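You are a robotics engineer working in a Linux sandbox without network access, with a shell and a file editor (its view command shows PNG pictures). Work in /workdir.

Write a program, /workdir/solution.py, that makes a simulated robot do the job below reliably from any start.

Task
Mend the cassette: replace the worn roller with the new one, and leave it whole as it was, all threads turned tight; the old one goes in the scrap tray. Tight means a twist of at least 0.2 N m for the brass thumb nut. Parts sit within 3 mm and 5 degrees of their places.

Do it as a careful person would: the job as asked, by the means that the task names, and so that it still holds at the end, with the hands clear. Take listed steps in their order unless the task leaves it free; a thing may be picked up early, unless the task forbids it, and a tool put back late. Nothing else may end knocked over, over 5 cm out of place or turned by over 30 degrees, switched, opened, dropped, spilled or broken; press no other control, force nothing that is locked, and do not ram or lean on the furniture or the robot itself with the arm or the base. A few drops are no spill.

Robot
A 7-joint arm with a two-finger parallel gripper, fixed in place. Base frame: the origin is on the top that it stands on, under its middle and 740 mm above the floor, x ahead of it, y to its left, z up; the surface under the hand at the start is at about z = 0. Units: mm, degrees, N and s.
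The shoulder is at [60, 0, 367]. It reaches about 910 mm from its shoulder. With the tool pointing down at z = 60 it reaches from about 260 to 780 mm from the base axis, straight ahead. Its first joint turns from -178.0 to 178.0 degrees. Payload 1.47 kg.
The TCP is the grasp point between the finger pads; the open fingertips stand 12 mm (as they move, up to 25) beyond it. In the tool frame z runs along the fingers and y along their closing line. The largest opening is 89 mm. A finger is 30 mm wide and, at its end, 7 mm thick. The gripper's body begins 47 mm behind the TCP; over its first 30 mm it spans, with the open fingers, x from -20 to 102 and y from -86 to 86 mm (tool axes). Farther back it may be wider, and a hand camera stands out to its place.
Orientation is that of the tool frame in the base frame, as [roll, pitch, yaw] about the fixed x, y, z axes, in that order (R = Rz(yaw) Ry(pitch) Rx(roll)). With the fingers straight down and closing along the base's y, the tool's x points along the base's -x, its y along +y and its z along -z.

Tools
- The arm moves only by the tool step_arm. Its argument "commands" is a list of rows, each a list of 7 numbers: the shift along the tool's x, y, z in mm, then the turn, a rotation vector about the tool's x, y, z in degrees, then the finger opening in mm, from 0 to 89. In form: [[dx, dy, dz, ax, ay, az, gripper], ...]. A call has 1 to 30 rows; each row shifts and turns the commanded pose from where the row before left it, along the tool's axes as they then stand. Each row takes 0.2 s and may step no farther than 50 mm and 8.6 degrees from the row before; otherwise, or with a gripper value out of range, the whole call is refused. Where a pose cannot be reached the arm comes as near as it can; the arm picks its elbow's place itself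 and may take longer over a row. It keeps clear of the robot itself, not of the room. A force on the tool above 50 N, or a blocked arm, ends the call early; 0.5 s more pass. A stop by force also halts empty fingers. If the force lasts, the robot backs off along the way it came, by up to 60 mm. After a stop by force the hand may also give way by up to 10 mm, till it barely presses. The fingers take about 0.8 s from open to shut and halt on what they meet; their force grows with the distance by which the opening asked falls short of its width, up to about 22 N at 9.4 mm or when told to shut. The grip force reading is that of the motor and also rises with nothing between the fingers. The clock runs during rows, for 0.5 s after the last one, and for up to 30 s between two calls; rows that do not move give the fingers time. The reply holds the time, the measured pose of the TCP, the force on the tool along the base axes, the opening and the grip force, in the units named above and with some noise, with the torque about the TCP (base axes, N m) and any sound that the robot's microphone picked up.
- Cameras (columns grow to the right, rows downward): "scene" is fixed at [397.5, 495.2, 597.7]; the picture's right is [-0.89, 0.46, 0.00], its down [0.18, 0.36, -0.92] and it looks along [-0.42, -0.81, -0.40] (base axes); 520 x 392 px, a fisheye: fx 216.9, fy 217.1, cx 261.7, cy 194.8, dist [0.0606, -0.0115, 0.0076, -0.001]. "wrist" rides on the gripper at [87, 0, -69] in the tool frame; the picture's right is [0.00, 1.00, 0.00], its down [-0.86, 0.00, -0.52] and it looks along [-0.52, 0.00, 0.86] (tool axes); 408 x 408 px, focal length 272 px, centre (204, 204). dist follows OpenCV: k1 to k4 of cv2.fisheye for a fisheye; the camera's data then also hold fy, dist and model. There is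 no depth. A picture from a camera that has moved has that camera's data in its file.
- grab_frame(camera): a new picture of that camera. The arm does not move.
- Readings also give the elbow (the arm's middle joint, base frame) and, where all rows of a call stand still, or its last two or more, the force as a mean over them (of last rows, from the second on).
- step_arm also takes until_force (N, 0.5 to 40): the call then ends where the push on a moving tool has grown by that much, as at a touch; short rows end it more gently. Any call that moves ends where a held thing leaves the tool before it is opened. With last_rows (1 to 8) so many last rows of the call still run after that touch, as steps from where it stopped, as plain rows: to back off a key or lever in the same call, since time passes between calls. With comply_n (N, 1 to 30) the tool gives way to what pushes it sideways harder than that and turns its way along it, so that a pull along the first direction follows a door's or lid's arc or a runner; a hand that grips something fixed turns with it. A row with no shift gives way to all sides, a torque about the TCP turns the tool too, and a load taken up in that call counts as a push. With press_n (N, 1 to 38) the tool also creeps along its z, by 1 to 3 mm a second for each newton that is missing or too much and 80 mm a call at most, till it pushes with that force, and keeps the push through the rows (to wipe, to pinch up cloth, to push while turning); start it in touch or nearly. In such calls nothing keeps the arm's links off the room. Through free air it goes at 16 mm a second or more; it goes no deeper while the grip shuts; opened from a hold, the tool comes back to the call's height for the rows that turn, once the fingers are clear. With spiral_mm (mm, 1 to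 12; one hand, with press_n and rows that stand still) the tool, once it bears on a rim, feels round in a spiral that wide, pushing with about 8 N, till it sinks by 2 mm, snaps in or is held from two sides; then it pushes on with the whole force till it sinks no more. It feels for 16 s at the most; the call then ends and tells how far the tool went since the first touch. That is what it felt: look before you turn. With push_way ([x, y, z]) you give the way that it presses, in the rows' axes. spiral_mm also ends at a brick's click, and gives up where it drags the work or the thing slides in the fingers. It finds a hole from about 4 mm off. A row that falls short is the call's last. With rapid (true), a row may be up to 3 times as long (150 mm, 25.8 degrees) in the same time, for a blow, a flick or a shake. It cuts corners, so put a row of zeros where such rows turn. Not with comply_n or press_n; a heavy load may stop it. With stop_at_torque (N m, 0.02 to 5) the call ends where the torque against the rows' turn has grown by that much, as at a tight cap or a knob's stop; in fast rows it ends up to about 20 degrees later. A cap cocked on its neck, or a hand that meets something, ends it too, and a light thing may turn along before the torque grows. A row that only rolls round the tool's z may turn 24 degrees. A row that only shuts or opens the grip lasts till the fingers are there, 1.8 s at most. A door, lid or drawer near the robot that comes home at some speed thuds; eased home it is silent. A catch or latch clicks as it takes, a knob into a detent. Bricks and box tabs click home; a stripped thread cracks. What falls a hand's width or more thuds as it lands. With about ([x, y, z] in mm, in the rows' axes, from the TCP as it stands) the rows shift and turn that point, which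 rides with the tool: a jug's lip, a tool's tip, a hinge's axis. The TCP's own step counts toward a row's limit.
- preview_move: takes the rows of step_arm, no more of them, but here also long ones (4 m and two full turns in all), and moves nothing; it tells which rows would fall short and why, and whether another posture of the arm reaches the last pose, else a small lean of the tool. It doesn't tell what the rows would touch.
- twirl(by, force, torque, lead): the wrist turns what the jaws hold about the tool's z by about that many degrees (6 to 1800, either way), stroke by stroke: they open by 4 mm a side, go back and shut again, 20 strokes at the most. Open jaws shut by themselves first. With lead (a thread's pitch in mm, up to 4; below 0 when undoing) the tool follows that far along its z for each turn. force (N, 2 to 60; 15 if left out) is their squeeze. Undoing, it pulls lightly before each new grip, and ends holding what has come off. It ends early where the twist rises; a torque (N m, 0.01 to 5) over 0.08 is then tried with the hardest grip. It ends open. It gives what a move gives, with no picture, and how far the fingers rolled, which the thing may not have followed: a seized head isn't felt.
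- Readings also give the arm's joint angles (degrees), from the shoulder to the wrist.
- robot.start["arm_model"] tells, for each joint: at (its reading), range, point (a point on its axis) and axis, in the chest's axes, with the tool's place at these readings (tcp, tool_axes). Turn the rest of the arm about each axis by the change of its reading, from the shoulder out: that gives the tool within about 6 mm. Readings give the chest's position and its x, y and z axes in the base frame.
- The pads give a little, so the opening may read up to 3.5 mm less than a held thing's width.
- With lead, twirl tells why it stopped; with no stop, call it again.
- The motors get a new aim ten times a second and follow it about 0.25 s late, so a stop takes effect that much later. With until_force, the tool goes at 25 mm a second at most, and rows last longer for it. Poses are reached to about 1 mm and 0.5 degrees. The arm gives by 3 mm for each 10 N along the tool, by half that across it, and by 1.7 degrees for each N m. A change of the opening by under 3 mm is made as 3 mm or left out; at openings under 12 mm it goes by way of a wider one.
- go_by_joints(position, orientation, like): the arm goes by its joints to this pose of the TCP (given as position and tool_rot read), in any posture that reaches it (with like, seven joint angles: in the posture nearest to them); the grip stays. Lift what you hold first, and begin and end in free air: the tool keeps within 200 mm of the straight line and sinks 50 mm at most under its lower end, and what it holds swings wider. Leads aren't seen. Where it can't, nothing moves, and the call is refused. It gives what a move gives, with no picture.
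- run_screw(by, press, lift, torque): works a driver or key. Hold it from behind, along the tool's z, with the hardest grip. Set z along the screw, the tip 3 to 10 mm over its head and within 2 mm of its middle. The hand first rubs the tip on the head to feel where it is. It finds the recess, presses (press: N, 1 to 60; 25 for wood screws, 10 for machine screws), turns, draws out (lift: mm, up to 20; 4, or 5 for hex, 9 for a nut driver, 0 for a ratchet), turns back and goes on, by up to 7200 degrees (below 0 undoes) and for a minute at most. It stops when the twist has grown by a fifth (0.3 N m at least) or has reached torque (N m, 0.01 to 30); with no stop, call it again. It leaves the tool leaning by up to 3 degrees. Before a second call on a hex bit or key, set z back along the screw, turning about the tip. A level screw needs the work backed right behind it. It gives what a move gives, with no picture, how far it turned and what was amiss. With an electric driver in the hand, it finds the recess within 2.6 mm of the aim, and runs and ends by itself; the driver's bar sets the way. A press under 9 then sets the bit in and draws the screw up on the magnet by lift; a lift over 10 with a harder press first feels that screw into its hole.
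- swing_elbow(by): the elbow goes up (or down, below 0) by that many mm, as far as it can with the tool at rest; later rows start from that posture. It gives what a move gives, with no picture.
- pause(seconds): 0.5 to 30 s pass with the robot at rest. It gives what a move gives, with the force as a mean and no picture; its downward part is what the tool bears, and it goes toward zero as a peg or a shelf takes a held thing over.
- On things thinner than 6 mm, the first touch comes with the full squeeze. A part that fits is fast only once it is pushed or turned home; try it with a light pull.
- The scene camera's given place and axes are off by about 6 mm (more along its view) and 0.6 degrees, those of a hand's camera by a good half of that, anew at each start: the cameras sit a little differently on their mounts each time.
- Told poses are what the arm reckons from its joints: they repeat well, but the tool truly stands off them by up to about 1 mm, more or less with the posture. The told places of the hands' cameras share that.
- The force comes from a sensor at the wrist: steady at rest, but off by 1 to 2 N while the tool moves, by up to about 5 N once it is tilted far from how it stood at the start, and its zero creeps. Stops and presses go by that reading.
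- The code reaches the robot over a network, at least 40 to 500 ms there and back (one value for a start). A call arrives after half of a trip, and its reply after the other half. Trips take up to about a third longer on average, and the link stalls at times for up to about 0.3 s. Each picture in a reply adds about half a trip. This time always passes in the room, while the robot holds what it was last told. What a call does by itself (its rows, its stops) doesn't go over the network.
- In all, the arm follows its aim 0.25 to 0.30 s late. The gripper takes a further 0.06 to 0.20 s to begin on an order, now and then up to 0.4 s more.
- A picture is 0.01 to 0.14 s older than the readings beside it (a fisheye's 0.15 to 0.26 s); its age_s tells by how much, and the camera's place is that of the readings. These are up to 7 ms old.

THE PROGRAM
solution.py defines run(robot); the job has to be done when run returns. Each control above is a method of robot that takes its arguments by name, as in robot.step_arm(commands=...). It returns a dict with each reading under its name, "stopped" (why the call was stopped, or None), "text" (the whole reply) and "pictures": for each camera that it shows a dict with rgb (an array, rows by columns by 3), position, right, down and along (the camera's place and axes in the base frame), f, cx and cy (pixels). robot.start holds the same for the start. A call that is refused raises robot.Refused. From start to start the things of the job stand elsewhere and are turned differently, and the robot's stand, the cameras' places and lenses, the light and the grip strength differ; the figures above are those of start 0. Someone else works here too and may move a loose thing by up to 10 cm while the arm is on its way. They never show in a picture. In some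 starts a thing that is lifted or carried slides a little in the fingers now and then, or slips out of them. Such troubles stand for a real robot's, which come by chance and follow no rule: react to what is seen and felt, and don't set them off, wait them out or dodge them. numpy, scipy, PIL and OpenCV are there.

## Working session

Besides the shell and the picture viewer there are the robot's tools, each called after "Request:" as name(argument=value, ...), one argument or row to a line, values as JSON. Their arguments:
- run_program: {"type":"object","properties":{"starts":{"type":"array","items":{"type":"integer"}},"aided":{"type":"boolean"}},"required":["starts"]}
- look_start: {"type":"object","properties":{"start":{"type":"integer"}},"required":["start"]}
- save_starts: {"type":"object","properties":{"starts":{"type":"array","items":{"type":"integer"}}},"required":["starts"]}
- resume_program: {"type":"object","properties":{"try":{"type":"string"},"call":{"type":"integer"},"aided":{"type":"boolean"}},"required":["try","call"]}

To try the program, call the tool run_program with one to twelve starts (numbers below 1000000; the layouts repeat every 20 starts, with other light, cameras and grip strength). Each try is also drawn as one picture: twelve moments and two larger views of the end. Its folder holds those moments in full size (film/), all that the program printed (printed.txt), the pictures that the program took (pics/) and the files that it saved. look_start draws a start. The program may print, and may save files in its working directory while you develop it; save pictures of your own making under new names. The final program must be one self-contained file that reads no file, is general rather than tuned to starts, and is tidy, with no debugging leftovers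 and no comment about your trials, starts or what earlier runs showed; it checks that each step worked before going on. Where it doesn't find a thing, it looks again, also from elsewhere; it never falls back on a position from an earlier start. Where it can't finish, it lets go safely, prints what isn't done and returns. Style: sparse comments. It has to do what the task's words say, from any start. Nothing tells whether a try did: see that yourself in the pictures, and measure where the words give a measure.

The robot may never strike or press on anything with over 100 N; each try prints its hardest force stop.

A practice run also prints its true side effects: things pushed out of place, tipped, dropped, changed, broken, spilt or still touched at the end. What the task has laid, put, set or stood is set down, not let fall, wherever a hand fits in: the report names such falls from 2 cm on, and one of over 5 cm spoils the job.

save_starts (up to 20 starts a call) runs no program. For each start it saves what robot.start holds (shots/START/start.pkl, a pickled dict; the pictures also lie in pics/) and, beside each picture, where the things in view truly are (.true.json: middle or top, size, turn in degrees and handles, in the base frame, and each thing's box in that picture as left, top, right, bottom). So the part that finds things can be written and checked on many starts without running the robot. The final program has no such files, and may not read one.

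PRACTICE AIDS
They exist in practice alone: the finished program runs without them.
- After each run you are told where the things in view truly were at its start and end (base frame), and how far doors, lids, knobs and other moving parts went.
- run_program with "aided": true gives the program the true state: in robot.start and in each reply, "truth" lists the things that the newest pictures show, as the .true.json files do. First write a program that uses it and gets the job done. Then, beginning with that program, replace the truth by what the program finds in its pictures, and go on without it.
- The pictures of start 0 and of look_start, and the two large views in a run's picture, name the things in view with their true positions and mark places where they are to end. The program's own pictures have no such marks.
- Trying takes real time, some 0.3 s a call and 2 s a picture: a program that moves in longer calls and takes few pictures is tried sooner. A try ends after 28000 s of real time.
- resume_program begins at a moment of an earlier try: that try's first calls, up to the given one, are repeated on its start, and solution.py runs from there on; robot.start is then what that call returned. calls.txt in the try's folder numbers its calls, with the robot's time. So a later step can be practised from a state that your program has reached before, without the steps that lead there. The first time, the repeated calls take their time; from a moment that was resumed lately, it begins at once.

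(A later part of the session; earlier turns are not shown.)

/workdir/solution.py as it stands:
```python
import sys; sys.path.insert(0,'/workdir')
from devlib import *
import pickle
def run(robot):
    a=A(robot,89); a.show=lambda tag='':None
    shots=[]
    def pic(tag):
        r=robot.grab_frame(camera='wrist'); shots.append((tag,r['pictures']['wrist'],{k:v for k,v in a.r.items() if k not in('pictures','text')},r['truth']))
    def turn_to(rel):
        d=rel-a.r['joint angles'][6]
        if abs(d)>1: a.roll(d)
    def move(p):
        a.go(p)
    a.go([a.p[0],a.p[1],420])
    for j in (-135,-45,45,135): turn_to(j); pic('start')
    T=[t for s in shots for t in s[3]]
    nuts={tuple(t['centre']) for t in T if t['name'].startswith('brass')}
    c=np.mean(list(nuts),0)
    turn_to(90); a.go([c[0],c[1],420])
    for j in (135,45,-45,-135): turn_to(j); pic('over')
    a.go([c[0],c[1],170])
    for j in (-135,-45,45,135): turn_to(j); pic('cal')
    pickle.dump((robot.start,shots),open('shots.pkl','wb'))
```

View /workdir/tmp/m0.png

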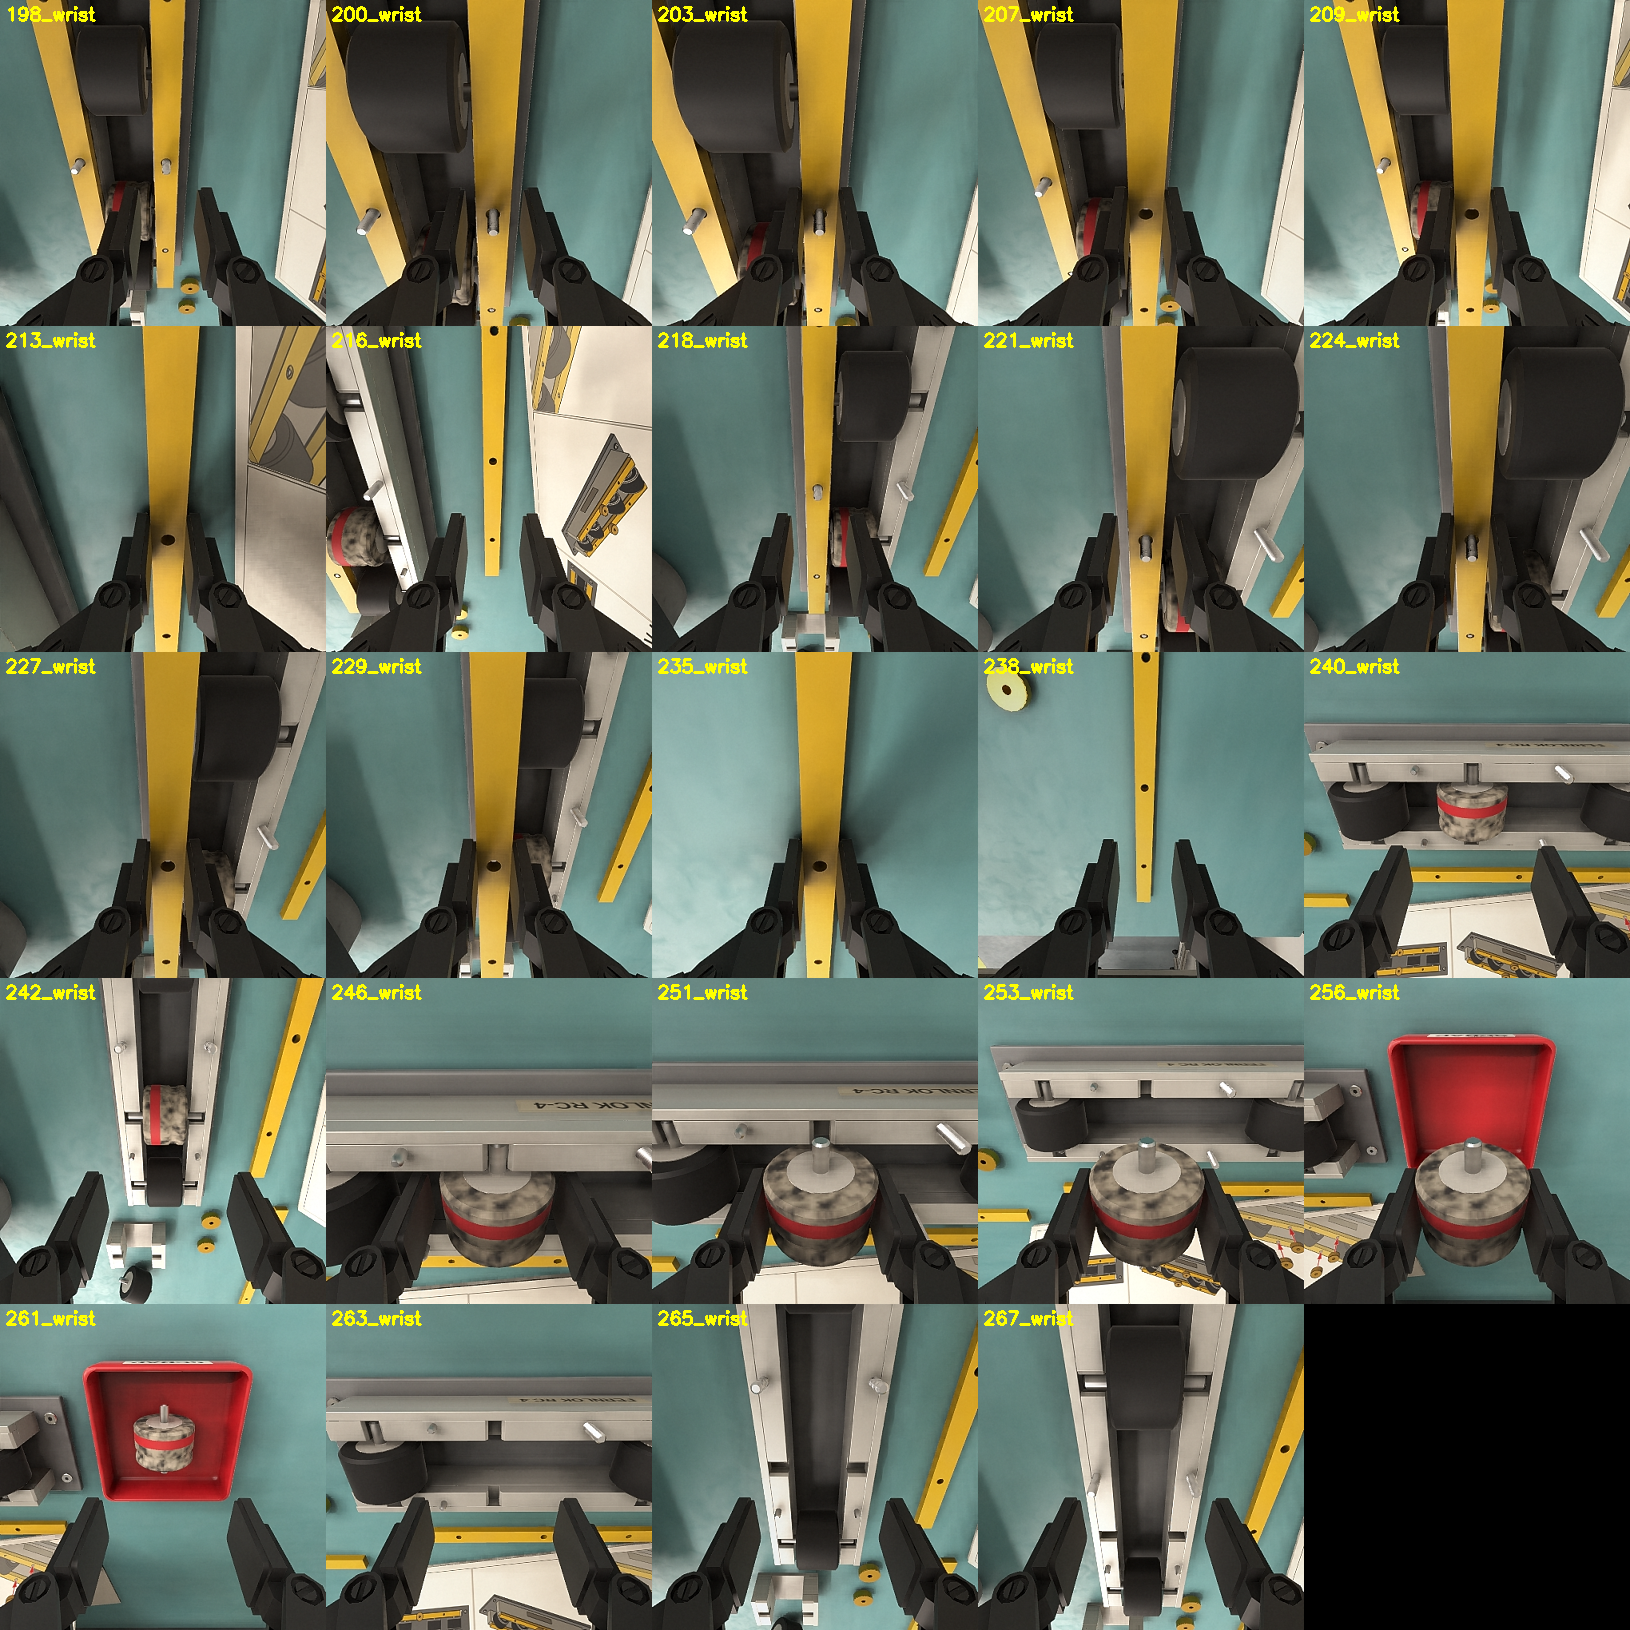

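View /workdir/tmp/m1.png

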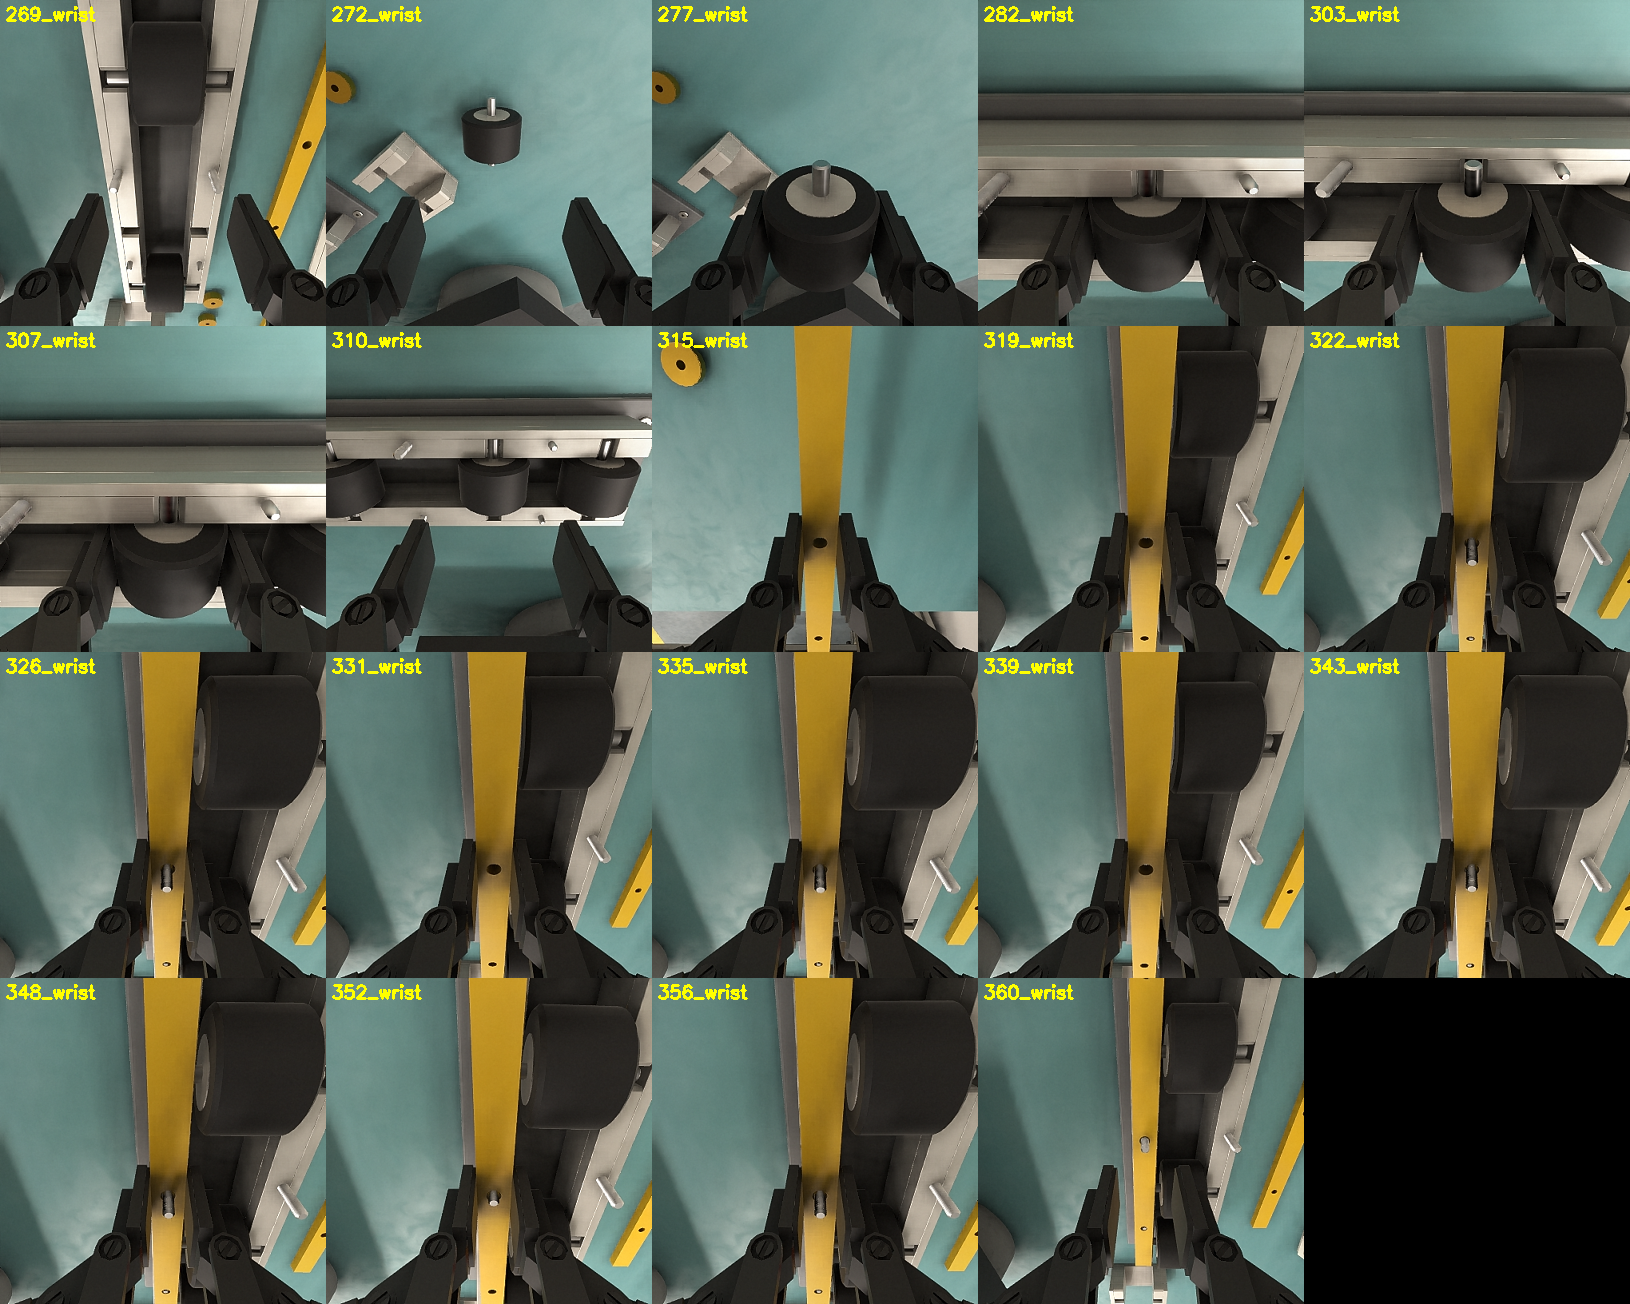

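View /workdir/tmp/m2.png

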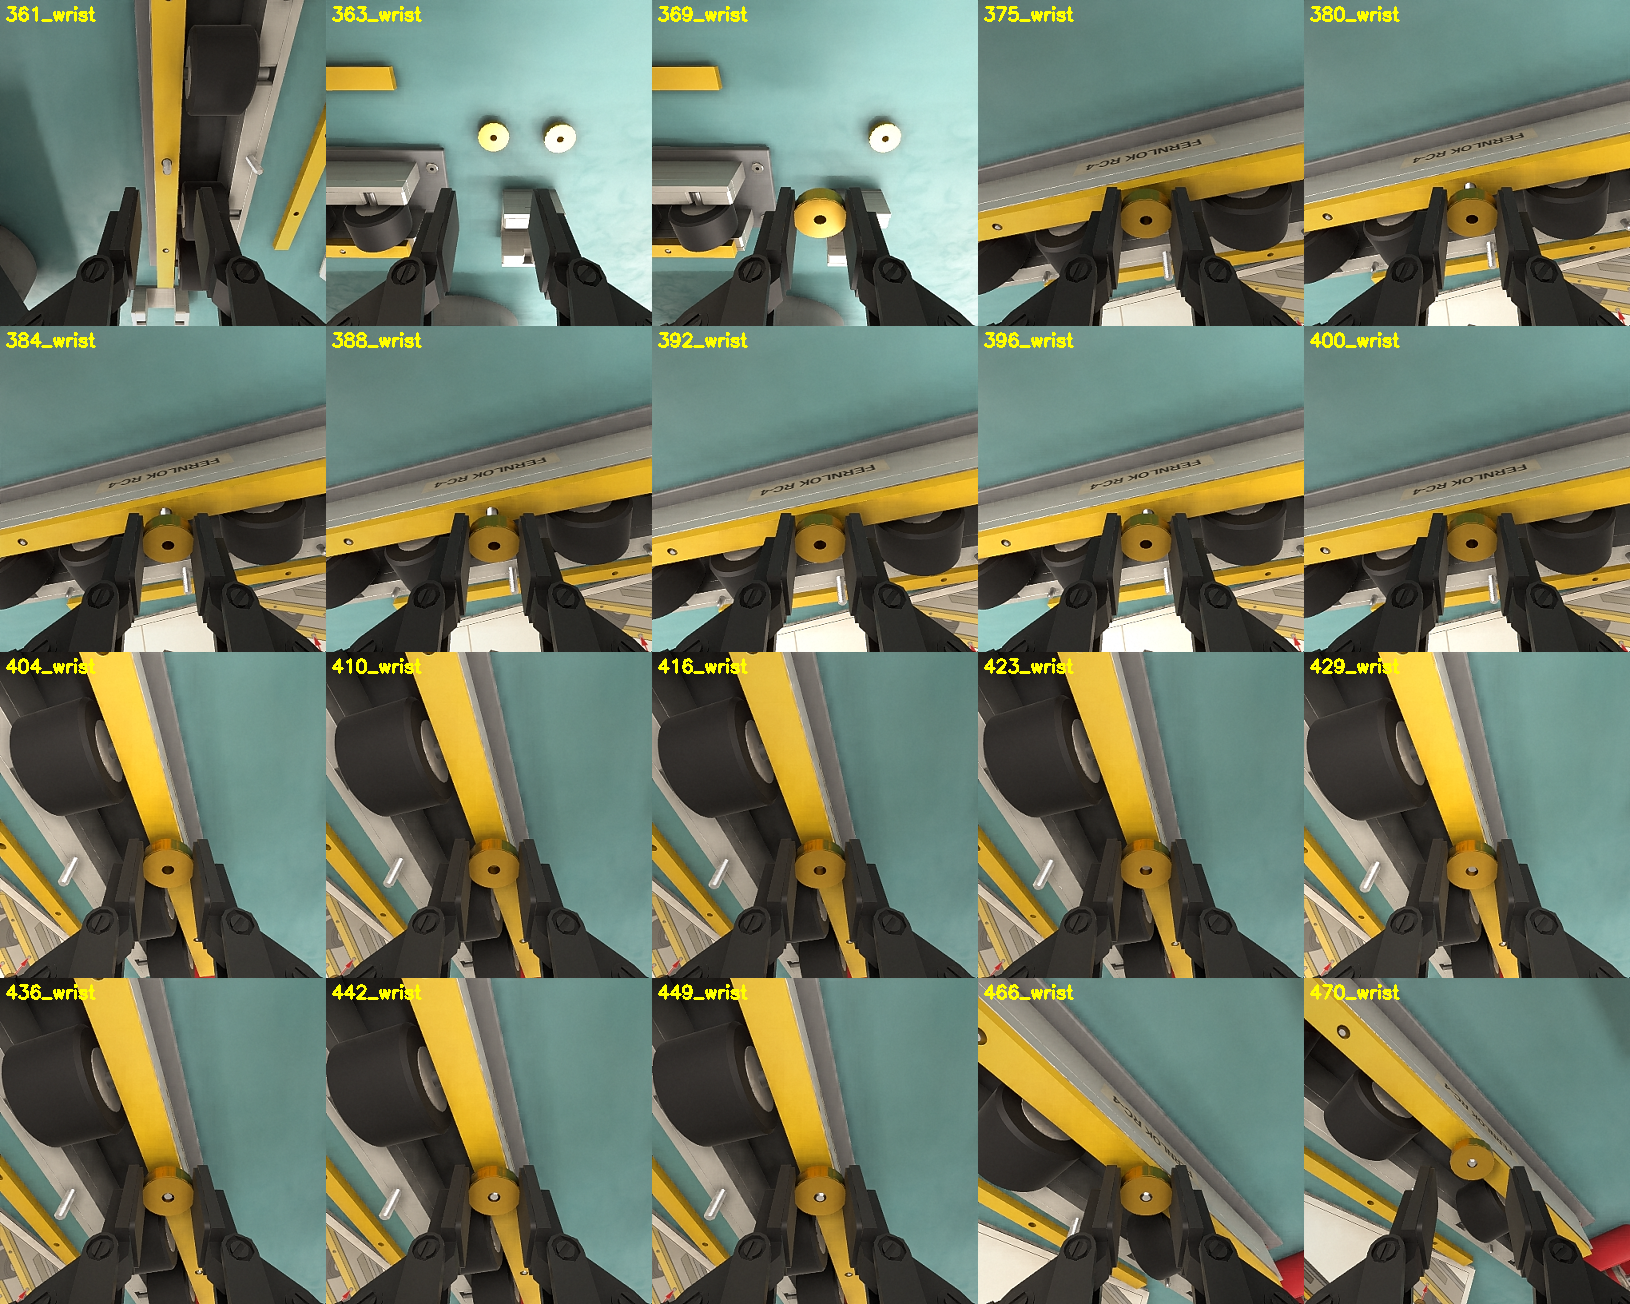

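```bash
cd /workdir; python3 - <<'E'
import pickle,numpy as np
for s in range(20):
    import json,glob
    st=pickle.load(open(f'shots/{s}/start.pkl','rb'))
    T={}
    for f in glob.glob(f'shots/{s}/pics/*.true.json'):
        d=json.load(open(f))
        for t in (d if isinstance(d,list) else d.get('things',d)):
            if 'centre' in t: T[(t['name'],tuple(t['centre']))]=t
    print(s,st['position'],[(n[:7],[int(x) for x in c],int(t['yaw'])) for (n,c),t in T.items() if n.startswith(('worn','scrap','leaf')) or (n=='roller' and c[2]<35)])
E
cat runs/008_start12/solution.py; cat runs/009_start12/solution.py
```

```text
0 [230.6, 315.5, 373.3] [('roller', [497, -184, 27], -41), ('worn ro', [467, 71, 44], -135)]
1 [167.5, 344.0, 277.6] [('roller', [338, 153, 27], 135), ('worn ro', [280, 380, 44], -90), ('leaflet', [529, 458, 133], -81)]
2 [466.8, 259.1, 269.4] [('roller', [417, -76, 27], 37), ('worn ro', [396, 141, 44], -135), ('leaflet', [652, 30, 133], -131), ('scrap t', [636, 410, 20], -135)]
3 [449.1, -111.9, 309.2] [('roller', [332, -127, 27], 174), ('worn ro', [467, 71, 44], -135), ('leaflet', [623, -110, 133], -133)]
4 [149.0, 397.3, 325.1] [('roller', [431, 200, 27], 72), ('worn ro', [330, 330, 44], -90)]
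5 [-67.7, 471.7, 335.2] [('roller', [380, 356, 27], 173), ('worn ro', [280, 280, 44], -90)]
6 [173.9, 329.6, 311.2] [('roller', [546, 444, 27], -134), ('worn ro', [420, 330, 44], 0), ('scrap t', [60, 310, 20], 0), ('leaflet', [240, 555, 133], 17)]
7 [390.9, 363.7, 354.3] [('roller', [127, 476, 27], 22), ('worn ro', [280, 280, 44], -90), ('leaflet', [563, 382, 133], -85)]
8 [307.1, 311.6, 306.2] [('roller', [427, 33, 27], -2), ('worn ro', [280, 280, 44], -90), ('leaflet', [498, 420, 133], -84), ('scrap t', [260, 640, 20], -90)]
9 [406.4, 221.2, 352.9] [('roller', [190, 458, 27], 111), ('worn ro', [330, 170, 44], 180), ('leaflet', [520, -81, 133], 170), ('scrap t', [690, 190, 20], 180)]
10 [76.0, 521.7, 301.0] [('roller', [658, 433, 27], 95), ('worn ro', [420, 330, 44], 0), ('scrap t', [60, 310, 20], 0), ('leaflet', [405, 574, 133], 9)]
11 [381.1, 89.9, 369.1] [('roller', [739, 108, 27], -36), ('worn ro', [470, 330, 44], 0)]
12 [260.4, 255.1, 336.6] [('roller', [280, -207, 27], 51), ('worn ro', [330, 130, 44], -90), ('scrap t', [310, 490, 20], -90), ('leaflet', [581, 186, 133], -79)]
13 [233.5, 390.8, 284.4] [('roller', [510, 146, 27], -145), ('worn ro', [470, 330, 44], 0), ('scrap t', [110, 310, 20], 0), ('leaflet', [479, 583, 133], 1)]
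14 [445.0, 292.2, 295.0] [('roller', [518, 381, 27], -147), ('worn ro', [470, 280, 44], 0), ('leaflet', [443, 574, 133], 0), ('scrap t', [110, 260, 20], 0)]
15 [178.7, 459.2, 291.1] [('roller', [716, 365, 27], 7), ('worn ro', [520, 280, 44], 0), ('scrap t', [160, 260, 20], 0)]
16 [449.7, 287.9, 324.3] [('roller', [323, 166, 27], -23), ('worn ro', [430, 70, 44], 180)]
17 [327.7, 252.8, 295.9] [('roller', [735, -187, 27], -52), ('worn ro', [530, -64, 44], -45), ('scrap t', [262, 177, 20], -45), ('leaflet', [695, 143, 133], -45)]
18 [380.1, 95.7, 375.2] [('roller', [716, 113, 27], -158), ('worn ro', [420, 280, 44], 0)]
19 [417.4, -145.2, 332.9] [('roller', [11, -494, 27], -145), ('worn ro', [230, -470, 44], -90), ('leaflet', [499, -323, 133], -84), ('scrap t', [210, -110, 20], -90)]
import sys; sys.path.insert(0,'/workdir')
from devlib import *
def run(robot):
    a=A(robot,40)
    a.go([400,-59,130],down(0)); a.pic(('brass',))
    for i in range(2): a.sync(); a.go([400,-59,60],down(0))
    a.go([400,-59,27]); a.grip(0); a.go([400,-59,130]); a.pic(('brass',))
    a.go([298,190,130],down(30)); a.roll(-135); a.sync(); a.go([298,190,102],down(165))
    for k,(dx,dy) in enumerate(((0,0),(1,0),(2,0),(3,0),(0,-1),(0,-2),(0,0))):
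        print('== nut',dx,dy)
        a.go([298+dx,190+dy,101]); a.go([298+dx,190+dy,85],step=1,until_force=4); 
        a.pic(('brass',))
        if k<6: a.go([298+dx,190+dy,101],step=3)
    for k in range(12):
        a.go(a.p+[0,0,-1.])
        a.roll(270,step=12,stop_at_torque=.1)
        if a.r['stopped']: print(a.r['text']); break
        a.pic(('brass',))
        a.grip(38); a.roll(-270); a.grip(0)
        if k: a.p[2]=a.p[2]
    a.pause(); a.pic(('brass',))
    for k in range(14):
        a.roll(2)
        if abs(a.r['moment'][2])>.45: break
    a.pause(); a.pic(('brass',))
    a.grip(38); a.pause(); a.go(a.p+[0,0,30]); a.pic(('brass',))
import sys; sys.path.insert(0,'/workdir')
from devlib import *
def run(robot):
    a=A(robot,38)
    a.roll(-150); a.sync()
    a.go([297.5,190.2,85.5]); a.pic(('brass',))
    for tq in (.15,.25,.3,.4,.6):
        a.r=robot.twirl(by=90,force=60,torque=tq,lead=1); print('TQ',tq,' | '.join(l for l in a.r['text'].split('\n') if not l.startswith(('chest','elbow')))); a.sync(); a.pic(('brass',))
    a.grip(0)
    for k in range(12):
        a.roll(-1.5)
    a.pic(('brass',))
    a.grip(38)
    for k in range(2):
        a.r=robot.twirl(by=-90,force=60,torque=1,lead=-1); print('UNDO',' | '.join(l for l in a.r['text'].split('\n') if not l.startswith(('chest','elbow')))); a.sync(); a.pic(('brass',))
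```

Request:
save_starts(
  starts=[100,101,102,103,104,105,106,107,108,109,110,111,112,113,114,115,116,117,118,119],
)

```text
shots/100: start.pkl, pics/000_scene.true.json, pics/000_wrist.true.json
shots/101: start.pkl, pics/000_scene.true.json, pics/000_wrist.true.json
shots/102: start.pkl, pics/000_scene.true.json, pics/000_wrist.true.json
shots/103: start.pkl, pics/000_scene.true.json, pics/000_wrist.true.json
shots/104: start.pkl, pics/000_scene.true.json, pics/000_wrist.true.json
shots/105: start.pkl, pics/000_scene.true.json, pics/000_wrist.true.json
shots/106: start.pkl, pics/000_scene.true.json, pics/000_wrist.true.json
shots/107: start.pkl, pics/000_scene.true.json, pics/000_wrist.true.json
shots/108: start.pkl, pics/000_scene.true.json, pics/000_wrist.true.json
shots/109: start.pkl, pics/000_scene.true.json, pics/000_wrist.true.json
shots/110: start.pkl, pics/000_scene.true.json, pics/000_wrist.true.json
shots/111: start.pkl, pics/000_scene.true.json, pics/000_wrist.true.json
shots/112: start.pkl, pics/000_scene.true.json, pics/000_wrist.true.json
shots/113: start.pkl, pics/000_scene.true.json, pics/000_wrist.true.json
shots/114: start.pkl, pics/000_scene.true.json, pics/000_wrist.true.json
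shots/115: start.pkl, pics/000_scene.true.json, pics/000_wrist.true.json
shots/116: start.pkl, pics/000_scene.true.json, pics/000_wrist.true.json
shots/117: start.pkl, pics/000_scene.true.json, pics/000_wrist.true.json
shots/118: start.pkl, pics/000_scene.true.json, pics/000_wrist.true.json
shots/119: start.pkl, pics/000_scene.true.json, pics/000_wrist.true.json
```

```bash
cd /workdir; python3 - <<'E'
import pickle,numpy as np,cv2
ims=[]
for s in list(range(20))+list(range(100,120)):
    st=pickle.load(open(f'shots/{s}/start.pkl','rb'))
    w=st['pictures']['wrist']
    im=cv2.resize(w['rgb'][...,::-1],(204,204),interpolation=cv2.INTER_AREA).copy()
    cv2.putText(im,str(s),(3,14),0,.5,(0,255,255),1); ims.append(im)
    if s>=100: print(s,w['f'],w['cx'],w['cy'],'dist' in w,np.round(np.array(w['position'])-st['position'],1),w['along'],st['position'],st['tool_rot'])
cv2.imwrite('tmp/m.png',np.vstack([np.hstack(ims[i:i+8]) for i in range(0,40,8)]))
E
```

```text
100 272.3 204.0 204.0 False [-86.7  -0.2  69.3] [ 0.5186  0.0025 -0.855 ] [288.5, 349.2, 297.1] [-180.0, 0.0, -179.9]
101 272.3 204.0 204.0 False [-86.6   0.   70. ] [ 5.176e-01  2.000e-04 -8.557e-01] [179.5, 395.4, 344.6] [-179.9, 0.0, -179.9]
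102 272.3 204.0 204.0 False [-86.8   0.   70.1] [ 5.183e-01  1.000e-04 -8.553e-01] [176.4, 371.5, 332.7] [180.0, 0.0, -180.0]
103 272.3 204.0 204.0 False [-86.6  -0.1  69.7] [ 0.5179 -0.0013 -0.8555] [443.5, 132.0, 299.5] [180.0, 0.0, -180.0]
104 272.3 204.0 204.0 False [-86.8  -0.1  69.7] [ 5.177e-01 -4.000e-04 -8.555e-01] [182.8, 419.4, 268.8] [-180.0, 0.1, -180.0]
105 272.3 204.0 204.0 False [-86.8   0.   69.6] [ 5.169e-01  1.000e-04 -8.561e-01] [304.1, 326.2, 309.7] [-180.0, 0.0, -180.0]
106 272.3 204.0 204.0 False [-86.8  -0.1  69.8] [ 0.5176 -0.0016 -0.8556] [334.8, 369.3, 277.3] [-180.0, 0.0, 179.9]
107 272.3 204.0 204.0 False [-86.9  -0.2  69.7] [ 5.179e-01 -1.000e-04 -8.555e-01] [-48.3, 425.4, 281.4] [-180.0, 0.0, -180.0]
108 272.3 204.0 204.0 False [-86.6  -0.1  70. ] [ 0.5171  0.0035 -0.8559] [-20.2, 422.3, 355.2] [179.9, 0.1, -179.9]
109 272.3 204.0 204.0 False [-87.1  -0.2  69.8] [ 5.163e-01  3.000e-04 -8.564e-01] [421.5, -131.0, 364.4] [-180.0, 0.0, -179.9]
110 272.3 204.0 204.0 False [-86.7   0.5  70. ] [ 0.5159 -0.0025 -0.8566] [462.6, -9.7, 302.1] [-180.0, 0.0, 179.9]
111 272.3 204.0 204.0 False [-86.6   0.8  69.7] [ 0.5177 -0.     -0.8556] [184.2, 386.0, 321.6] [-180.0, 0.0, 179.8]
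112 272.3 204.0 204.0 False [-86.9  -0.2  69.7] [ 0.5171  0.0016 -0.856 ] [253.1, 281.0, 302.8] [179.8, 0.0, 179.9]
113 272.3 204.0 204.0 False [-86.9  -0.1  69.9] [ 5.180e-01  8.000e-04 -8.554e-01] [471.7, 251.3, 313.2] [179.9, 0.0, -180.0]
114 272.3 204.0 204.0 False [-87.4  -0.3  69.7] [ 5.185e-01  6.000e-04 -8.551e-01] [80.7, 443.1, 305.4] [-179.9, 0.0, -179.8]
115 272.3 204.0 204.0 False [-86.9   0.   69.9] [ 0.5149 -0.002  -0.8572] [442.5, 87.5, 317.7] [179.9, -0.1, 179.8]
116 272.3 204.0 204.0 False [-87.2   0.1  69.8] [ 5.174e-01  5.000e-04 -8.557e-01] [461.3, 40.9, 268.9] [-180.0, 0.1, -180.0]
117 272.3 204.0 204.0 False [-86.8  -0.3  69.4] [ 5.168e-01 -4.000e-04 -8.561e-01] [454.3, -90.0, 298.2] [-179.9, 0.0, -179.8]
118 272.3 204.0 204.0 False [-86.7   0.6  70.2] [ 0.5169 -0.0022 -0.856 ] [161.5, 337.1, 292.0] [-179.9, -0.1, -180.0]
119 272.3 204.0 204.0 False [-86.7  -0.3  69.7] [ 5.174e-01 -8.000e-04 -8.557e-01] [-80.8, -354.7, 306.2] [-179.9, 0.0, -179.9]
```

View /workdir/tmp/m.png

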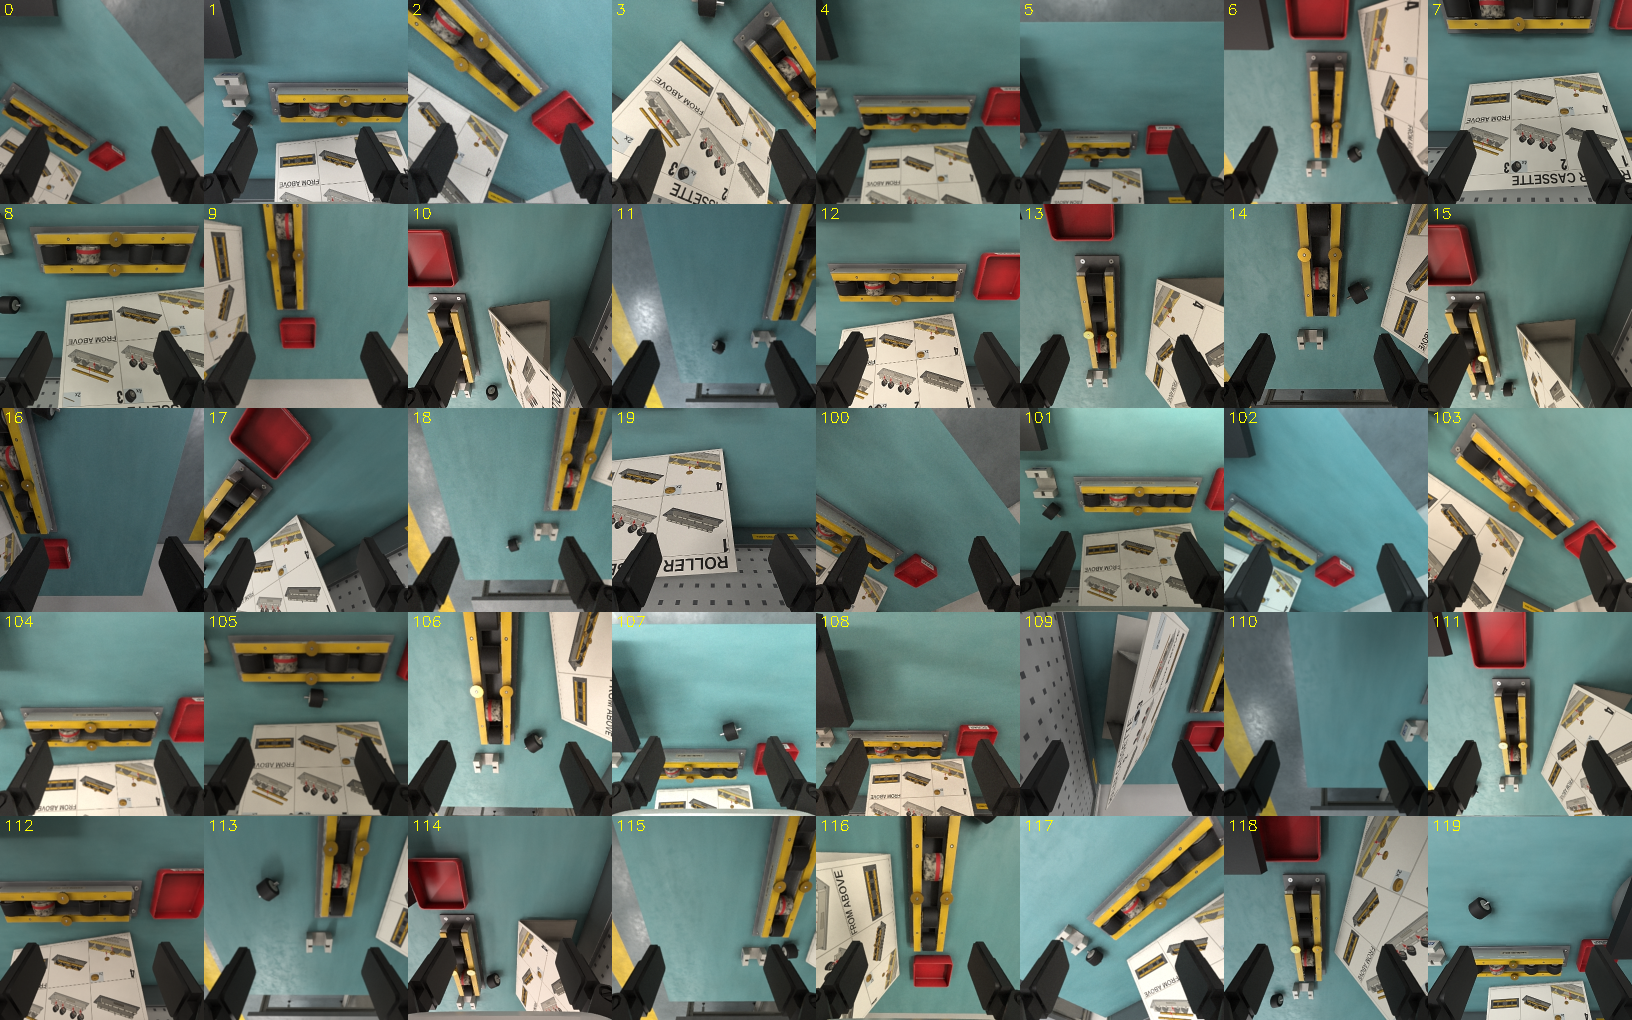

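```bash
cd /workdir; python3 - <<'E'
import pickle,numpy as np,cv2
np.set_printoptions(precision=2,suppress=True,linewidth=200)
tiles=[]
for s in list(range(20))+list(range(100,120)):
    st=pickle.load(open(f'shots/{s}/start.pkl','rb'))
    im=st['pictures']['wrist']['rgb'].astype(np.float32)
    im=cv2.GaussianBlur(im,(0,0),1)
    L=np.log(im+4); a=L[...,1]-L[...,0]; b=L[...,2]-L[...,1]
    fm=np.zeros((408,408),np.uint8); cv2.fillPoly(fm,[np.array([[65,270],[85,290],[40,370],[10,350]]),np.array([[343,270],[323,290],[368,370],[398,350]])],1); fm=fm>0
    def med(m): return np.array([np.median(a[m]),np.median(b[m]),np.median(im[m].max(1))]) if m.sum()>50 else None
    mat=(a>.22)&(im.max(2)>50); yel=(b<-.6); red=a<-.8; wh=(im.min(2)>120)&(a<.18)&(b>-.3)
    print(s,'fing',med(fm),'mat',med(mat),np.percentile(a[mat],[3,97]),'yel',med(yel),'red',med(red),'wh',med(wh))
E
```

```text
0 fing [-0.03 -0.05 31.22] mat [  0.33  -0.01 118.42] [0.27 0.35] yel [ -0.24  -1.09 135.14] red [ -1.41   0.07 116.16] wh [ -0.04  -0.06 155.65]
1 fing [ 0.02  0.   39.22] mat [  0.35   0.04 136.17] [0.3  0.39] yel [ -0.21  -1.14 167.92] red [ -0.99   0.03 145.84] wh [ -0.02  -0.03 191.53]
2 fing [ 0.04  0.02 40.58] mat [  0.36   0.04 150.28] [0.31 0.39] yel [ -0.2   -1.08 188.36] red [ -1.24   0.11 146.34] wh [ -0.01  -0.02 197.9 ]
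3 fing [-0.02 -0.06 45.04] mat [  0.32  -0.03 132.12] [0.27 0.37] yel [ -0.24  -1.14 180.94] red [ -1.05  -0.01 160.43] wh [ -0.05  -0.09 213.89]
4 fing [-0.   -0.09 33.79] mat [  0.34  -0.04 116.31] [0.3  0.37] yel [ -0.22  -1.14 141.04] red [ -1.29   0.02 120.27] wh [ -0.03  -0.1  190.18]
5 fing [-0.01 -0.06 33.63] mat [  0.36  -0.01 115.43] [0.31 0.39] yel [ -0.22  -1.08 121.73] red [ -1.34   0.05 108.8 ] wh [ -0.02  -0.07 168.05]
6 fing [-0.09 -0.08 29.07] mat [  0.26  -0.03 126.78] [0.22 0.3 ] yel [ -0.26  -0.86 195.95] red [ -1.21   0.01 130.3 ] wh [ -0.08  -0.08 180.08]
7 fing [ 0.02 -0.05 34.98] mat [  0.35  -0.01 117.82] [0.3  0.39] yel [ -0.21  -1.06 164.68] red [ -1.13   0.02 130.8 ] wh [ -0.02  -0.07 180.35]
8 fing [ 0.02 -0.07 33.41] mat [  0.35  -0.03 106.48] [0.29 0.39] yel [ -0.21  -1.17 161.59] red [ -1.05  -0.01 125.54] wh [ -0.02  -0.09 172.91]
9 fing [-0.02 -0.06 31.61] mat [  0.32  -0.02 122.93] [0.27 0.35] yel [ -0.24  -1.14 155.15] red [ -1.35   0.04 124.01] wh [ -0.05  -0.08 174.19]
10 fing [-0.04 -0.08 35.54] mat [  0.29  -0.03 120.51] [0.23 0.32] yel [ -0.21  -0.63 209.78] red [ -1.    -0.   146.91] wh [ -0.03  -0.06 184.53]
11 fing [ 0.06 -0.01 25.56] mat [  0.37   0.03 111.78] [0.26 0.41] yel [ -0.2   -1.08 134.48] red [-0.95 -0.02 72.17] wh [  0.06   0.03 158.6 ]
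12 fing [-0.05 -0.09 40.53] mat [  0.29  -0.05 119.85] [0.25 0.33] yel [ -0.26  -1.17 181.26] red [ -1.3    0.01 147.6 ] wh [ -0.06  -0.1  230.36]
13 fing [-0.04 -0.1  28.2 ] mat [  0.29  -0.05 119.56] [0.22 0.34] yel [ -0.23  -0.75 186.24] red [ -1.18  -0.02 108.69] wh [ -0.05  -0.1  209.52]
14 fing [-0.   -0.08 23.96] mat [  0.29  -0.03 120.41] [0.22 0.34] yel [ -0.24  -0.98 169.69] red [ -1.1   -0.03 126.56] wh [ -0.05  -0.09 188.22]
15 fing [-0.05 -0.13 33.68] mat [  0.29  -0.07 115.01] [0.23 0.33] yel [ -0.22  -0.68 190.4 ] red [ -0.95  -0.05 134.15] wh [  0.01  -0.09 182.23]
16 fing [ 0.   -0.01 20.  ] mat [ 0.36  0.03 95.02] [0.31 0.38] yel [ -0.24  -1.27 123.32] red [-1.44  0.12 87.68] wh [ -0.02  -0.01 130.31]
17 fing [-0.01 -0.04 34.45] mat [  0.34  -0.   105.36] [0.25 0.37] yel [ -0.2   -0.76 178.84] red [-1.18  0.03 95.98] wh [ -0.03  -0.05 217.57]
18 fing [-0.02 -0.07 31.76] mat [  0.3   -0.01 145.06] [0.24 0.36] yel [ -0.23  -0.97 184.21] red [ -0.95  -0.07 133.55] wh [  0.01  -0.01 155.13]
19 fing [-0.01 -0.04 31.6 ] mat [  0.33  -0.   117.34] [0.28 0.35] yel [ -0.22  -0.94 112.41] red None wh [ -0.04  -0.06 202.74]
100 fing [-0.05 -0.08 30.43] mat [  0.31  -0.03 115.2 ] [0.27 0.34] yel [ -0.26  -1.22 128.35] red [ -1.47   0.06 109.5 ] wh [ -0.06  -0.09 163.39]
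101 fing [ 0.   -0.12 25.29] mat [  0.33  -0.06 136.68] [0.28 0.38] yel [ -0.22  -1.18 170.11] red [ -1.28   0.01 145.11] wh [ -0.03  -0.12 152.61]
102 fing [ 0.13  0.01 53.76] mat [  0.48   0.04 160.1 ] [0.37 0.5 ] yel [ -0.09  -1.06 162.17] red [ -1.23   0.13 133.59] wh [  0.1   -0.02 196.02]
103 fing [-0.04 -0.1  44.26] mat [  0.29  -0.06 153.25] [0.25 0.32] yel [ -0.26  -1.24 211.83] red [ -1.31  -0.   156.16] wh [ -0.08  -0.12 217.8 ]
104 fing [-0.03 -0.07 44.38] mat [  0.31  -0.03 145.1 ] [0.27 0.34] yel [ -0.25  -1.17 187.37] red [ -1.3    0.03 146.98] wh [ -0.06  -0.09 234.85]
105 fing [-0.03 -0.1  29.56] mat [ 0.32 -0.05 99.96] [0.26 0.35] yel [ -0.25  -1.21 152.97] red [ -1.27   0.02 100.95] wh [ -0.06  -0.11 164.35]
106 fing [-0.05 -0.09 39.71] mat [  0.27  -0.03 158.43] [0.22 0.32] yel [ -0.24  -0.84 233.27] red [ -1.01  -0.05 148.42] wh [ -0.03  -0.07 206.34]
107 fing [ 0.01 -0.07 48.51] mat [  0.35  -0.01 179.28] [0.28 0.38] yel [ -0.2   -1.09 191.58] red [ -1.21   0.06 150.37] wh [  0.04  -0.03 190.69]
108 fing [-0.09 -0.12 46.45] mat [  0.28  -0.07 135.07] [0.24 0.3 ] yel [ -0.28  -1.09 172.68] red [ -1.32  -0.03 138.19] wh [ -0.09  -0.12 225.46]
109 fing [ 0.   -0.02 30.66] mat [  0.34   0.01 113.57] [0.26 0.37] yel [ -0.21  -1.06 160.22] red [ -1.3    0.09 124.73] wh [ -0.03  -0.04 163.88]
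110 fing [ 0.06 -0.04 22.3 ] mat [  0.4    0.03 126.43] [0.32 0.43] yel [ -0.11  -0.71 163.87] red None wh [  0.07   0.01 147.18]
111 fing [-0.02 -0.08 32.23] mat [  0.3   -0.03 148.74] [0.22 0.35] yel [ -0.2   -0.71 221.65] red [ -1.01   0.01 160.2 ] wh [ -0.04  -0.09 208.97]
112 fing [-0.06 -0.09 34.23] mat [ 0.29 -0.04 98.24] [0.25 0.33] yel [ -0.26  -1.18 151.34] red [ -1.34   0.02 122.38] wh [ -0.07  -0.09 192.72]
113 fing [ 0.01 -0.06 27.83] mat [  0.31  -0.01 118.7 ] [0.23 0.35] yel [ -0.24  -1.11 152.84] red [ -1.02  -0.03 112.28] wh [  0.02  -0.02 172.94]
114 fing [-0.08 -0.08 37.01] mat [  0.27  -0.02 126.8 ] [0.23 0.31] yel [ -0.24  -0.65 173.66] red [-1.38  0.03 86.03] wh [ -0.06  -0.05 175.95]
115 fing [-0.   -0.08 28.13] mat [  0.3   -0.02 145.3 ] [0.23 0.35] yel [ -0.23  -1.09 178.45] red [ -1.01  -0.05 130.82] wh [  0.03  -0.02 150.11]
116 fing [ 0.   -0.11 36.31] mat [  0.32  -0.06 147.19] [0.23 0.35] yel [ -0.23  -1.06 209.02] red [ -1.4    0.01 154.93] wh [ -0.05  -0.13 204.48]
117 fing [-0.01 -0.04 43.92] mat [  0.31   0.01 177.79] [0.24 0.37] yel [ -0.22  -1.14 214.02] red [ -1.02   0.01 175.04] wh [ -0.02  -0.05 235.68]
118 fing [ 0.02 -0.05 26.93] mat [  0.28   0.01 138.42] [0.23 0.36] yel [ -0.19  -0.73 172.69] red [-1.28  0.06 76.59] wh [ -0.02  -0.06 176.87]
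119 fing [ 0.01 -0.04 37.95] mat [  0.37   0.01 152.67] [0.3 0.4] yel [ -0.2   -1.1  175.52] red [ -1.25   0.09 119.49] wh [ -0.01  -0.05 207.88]
```

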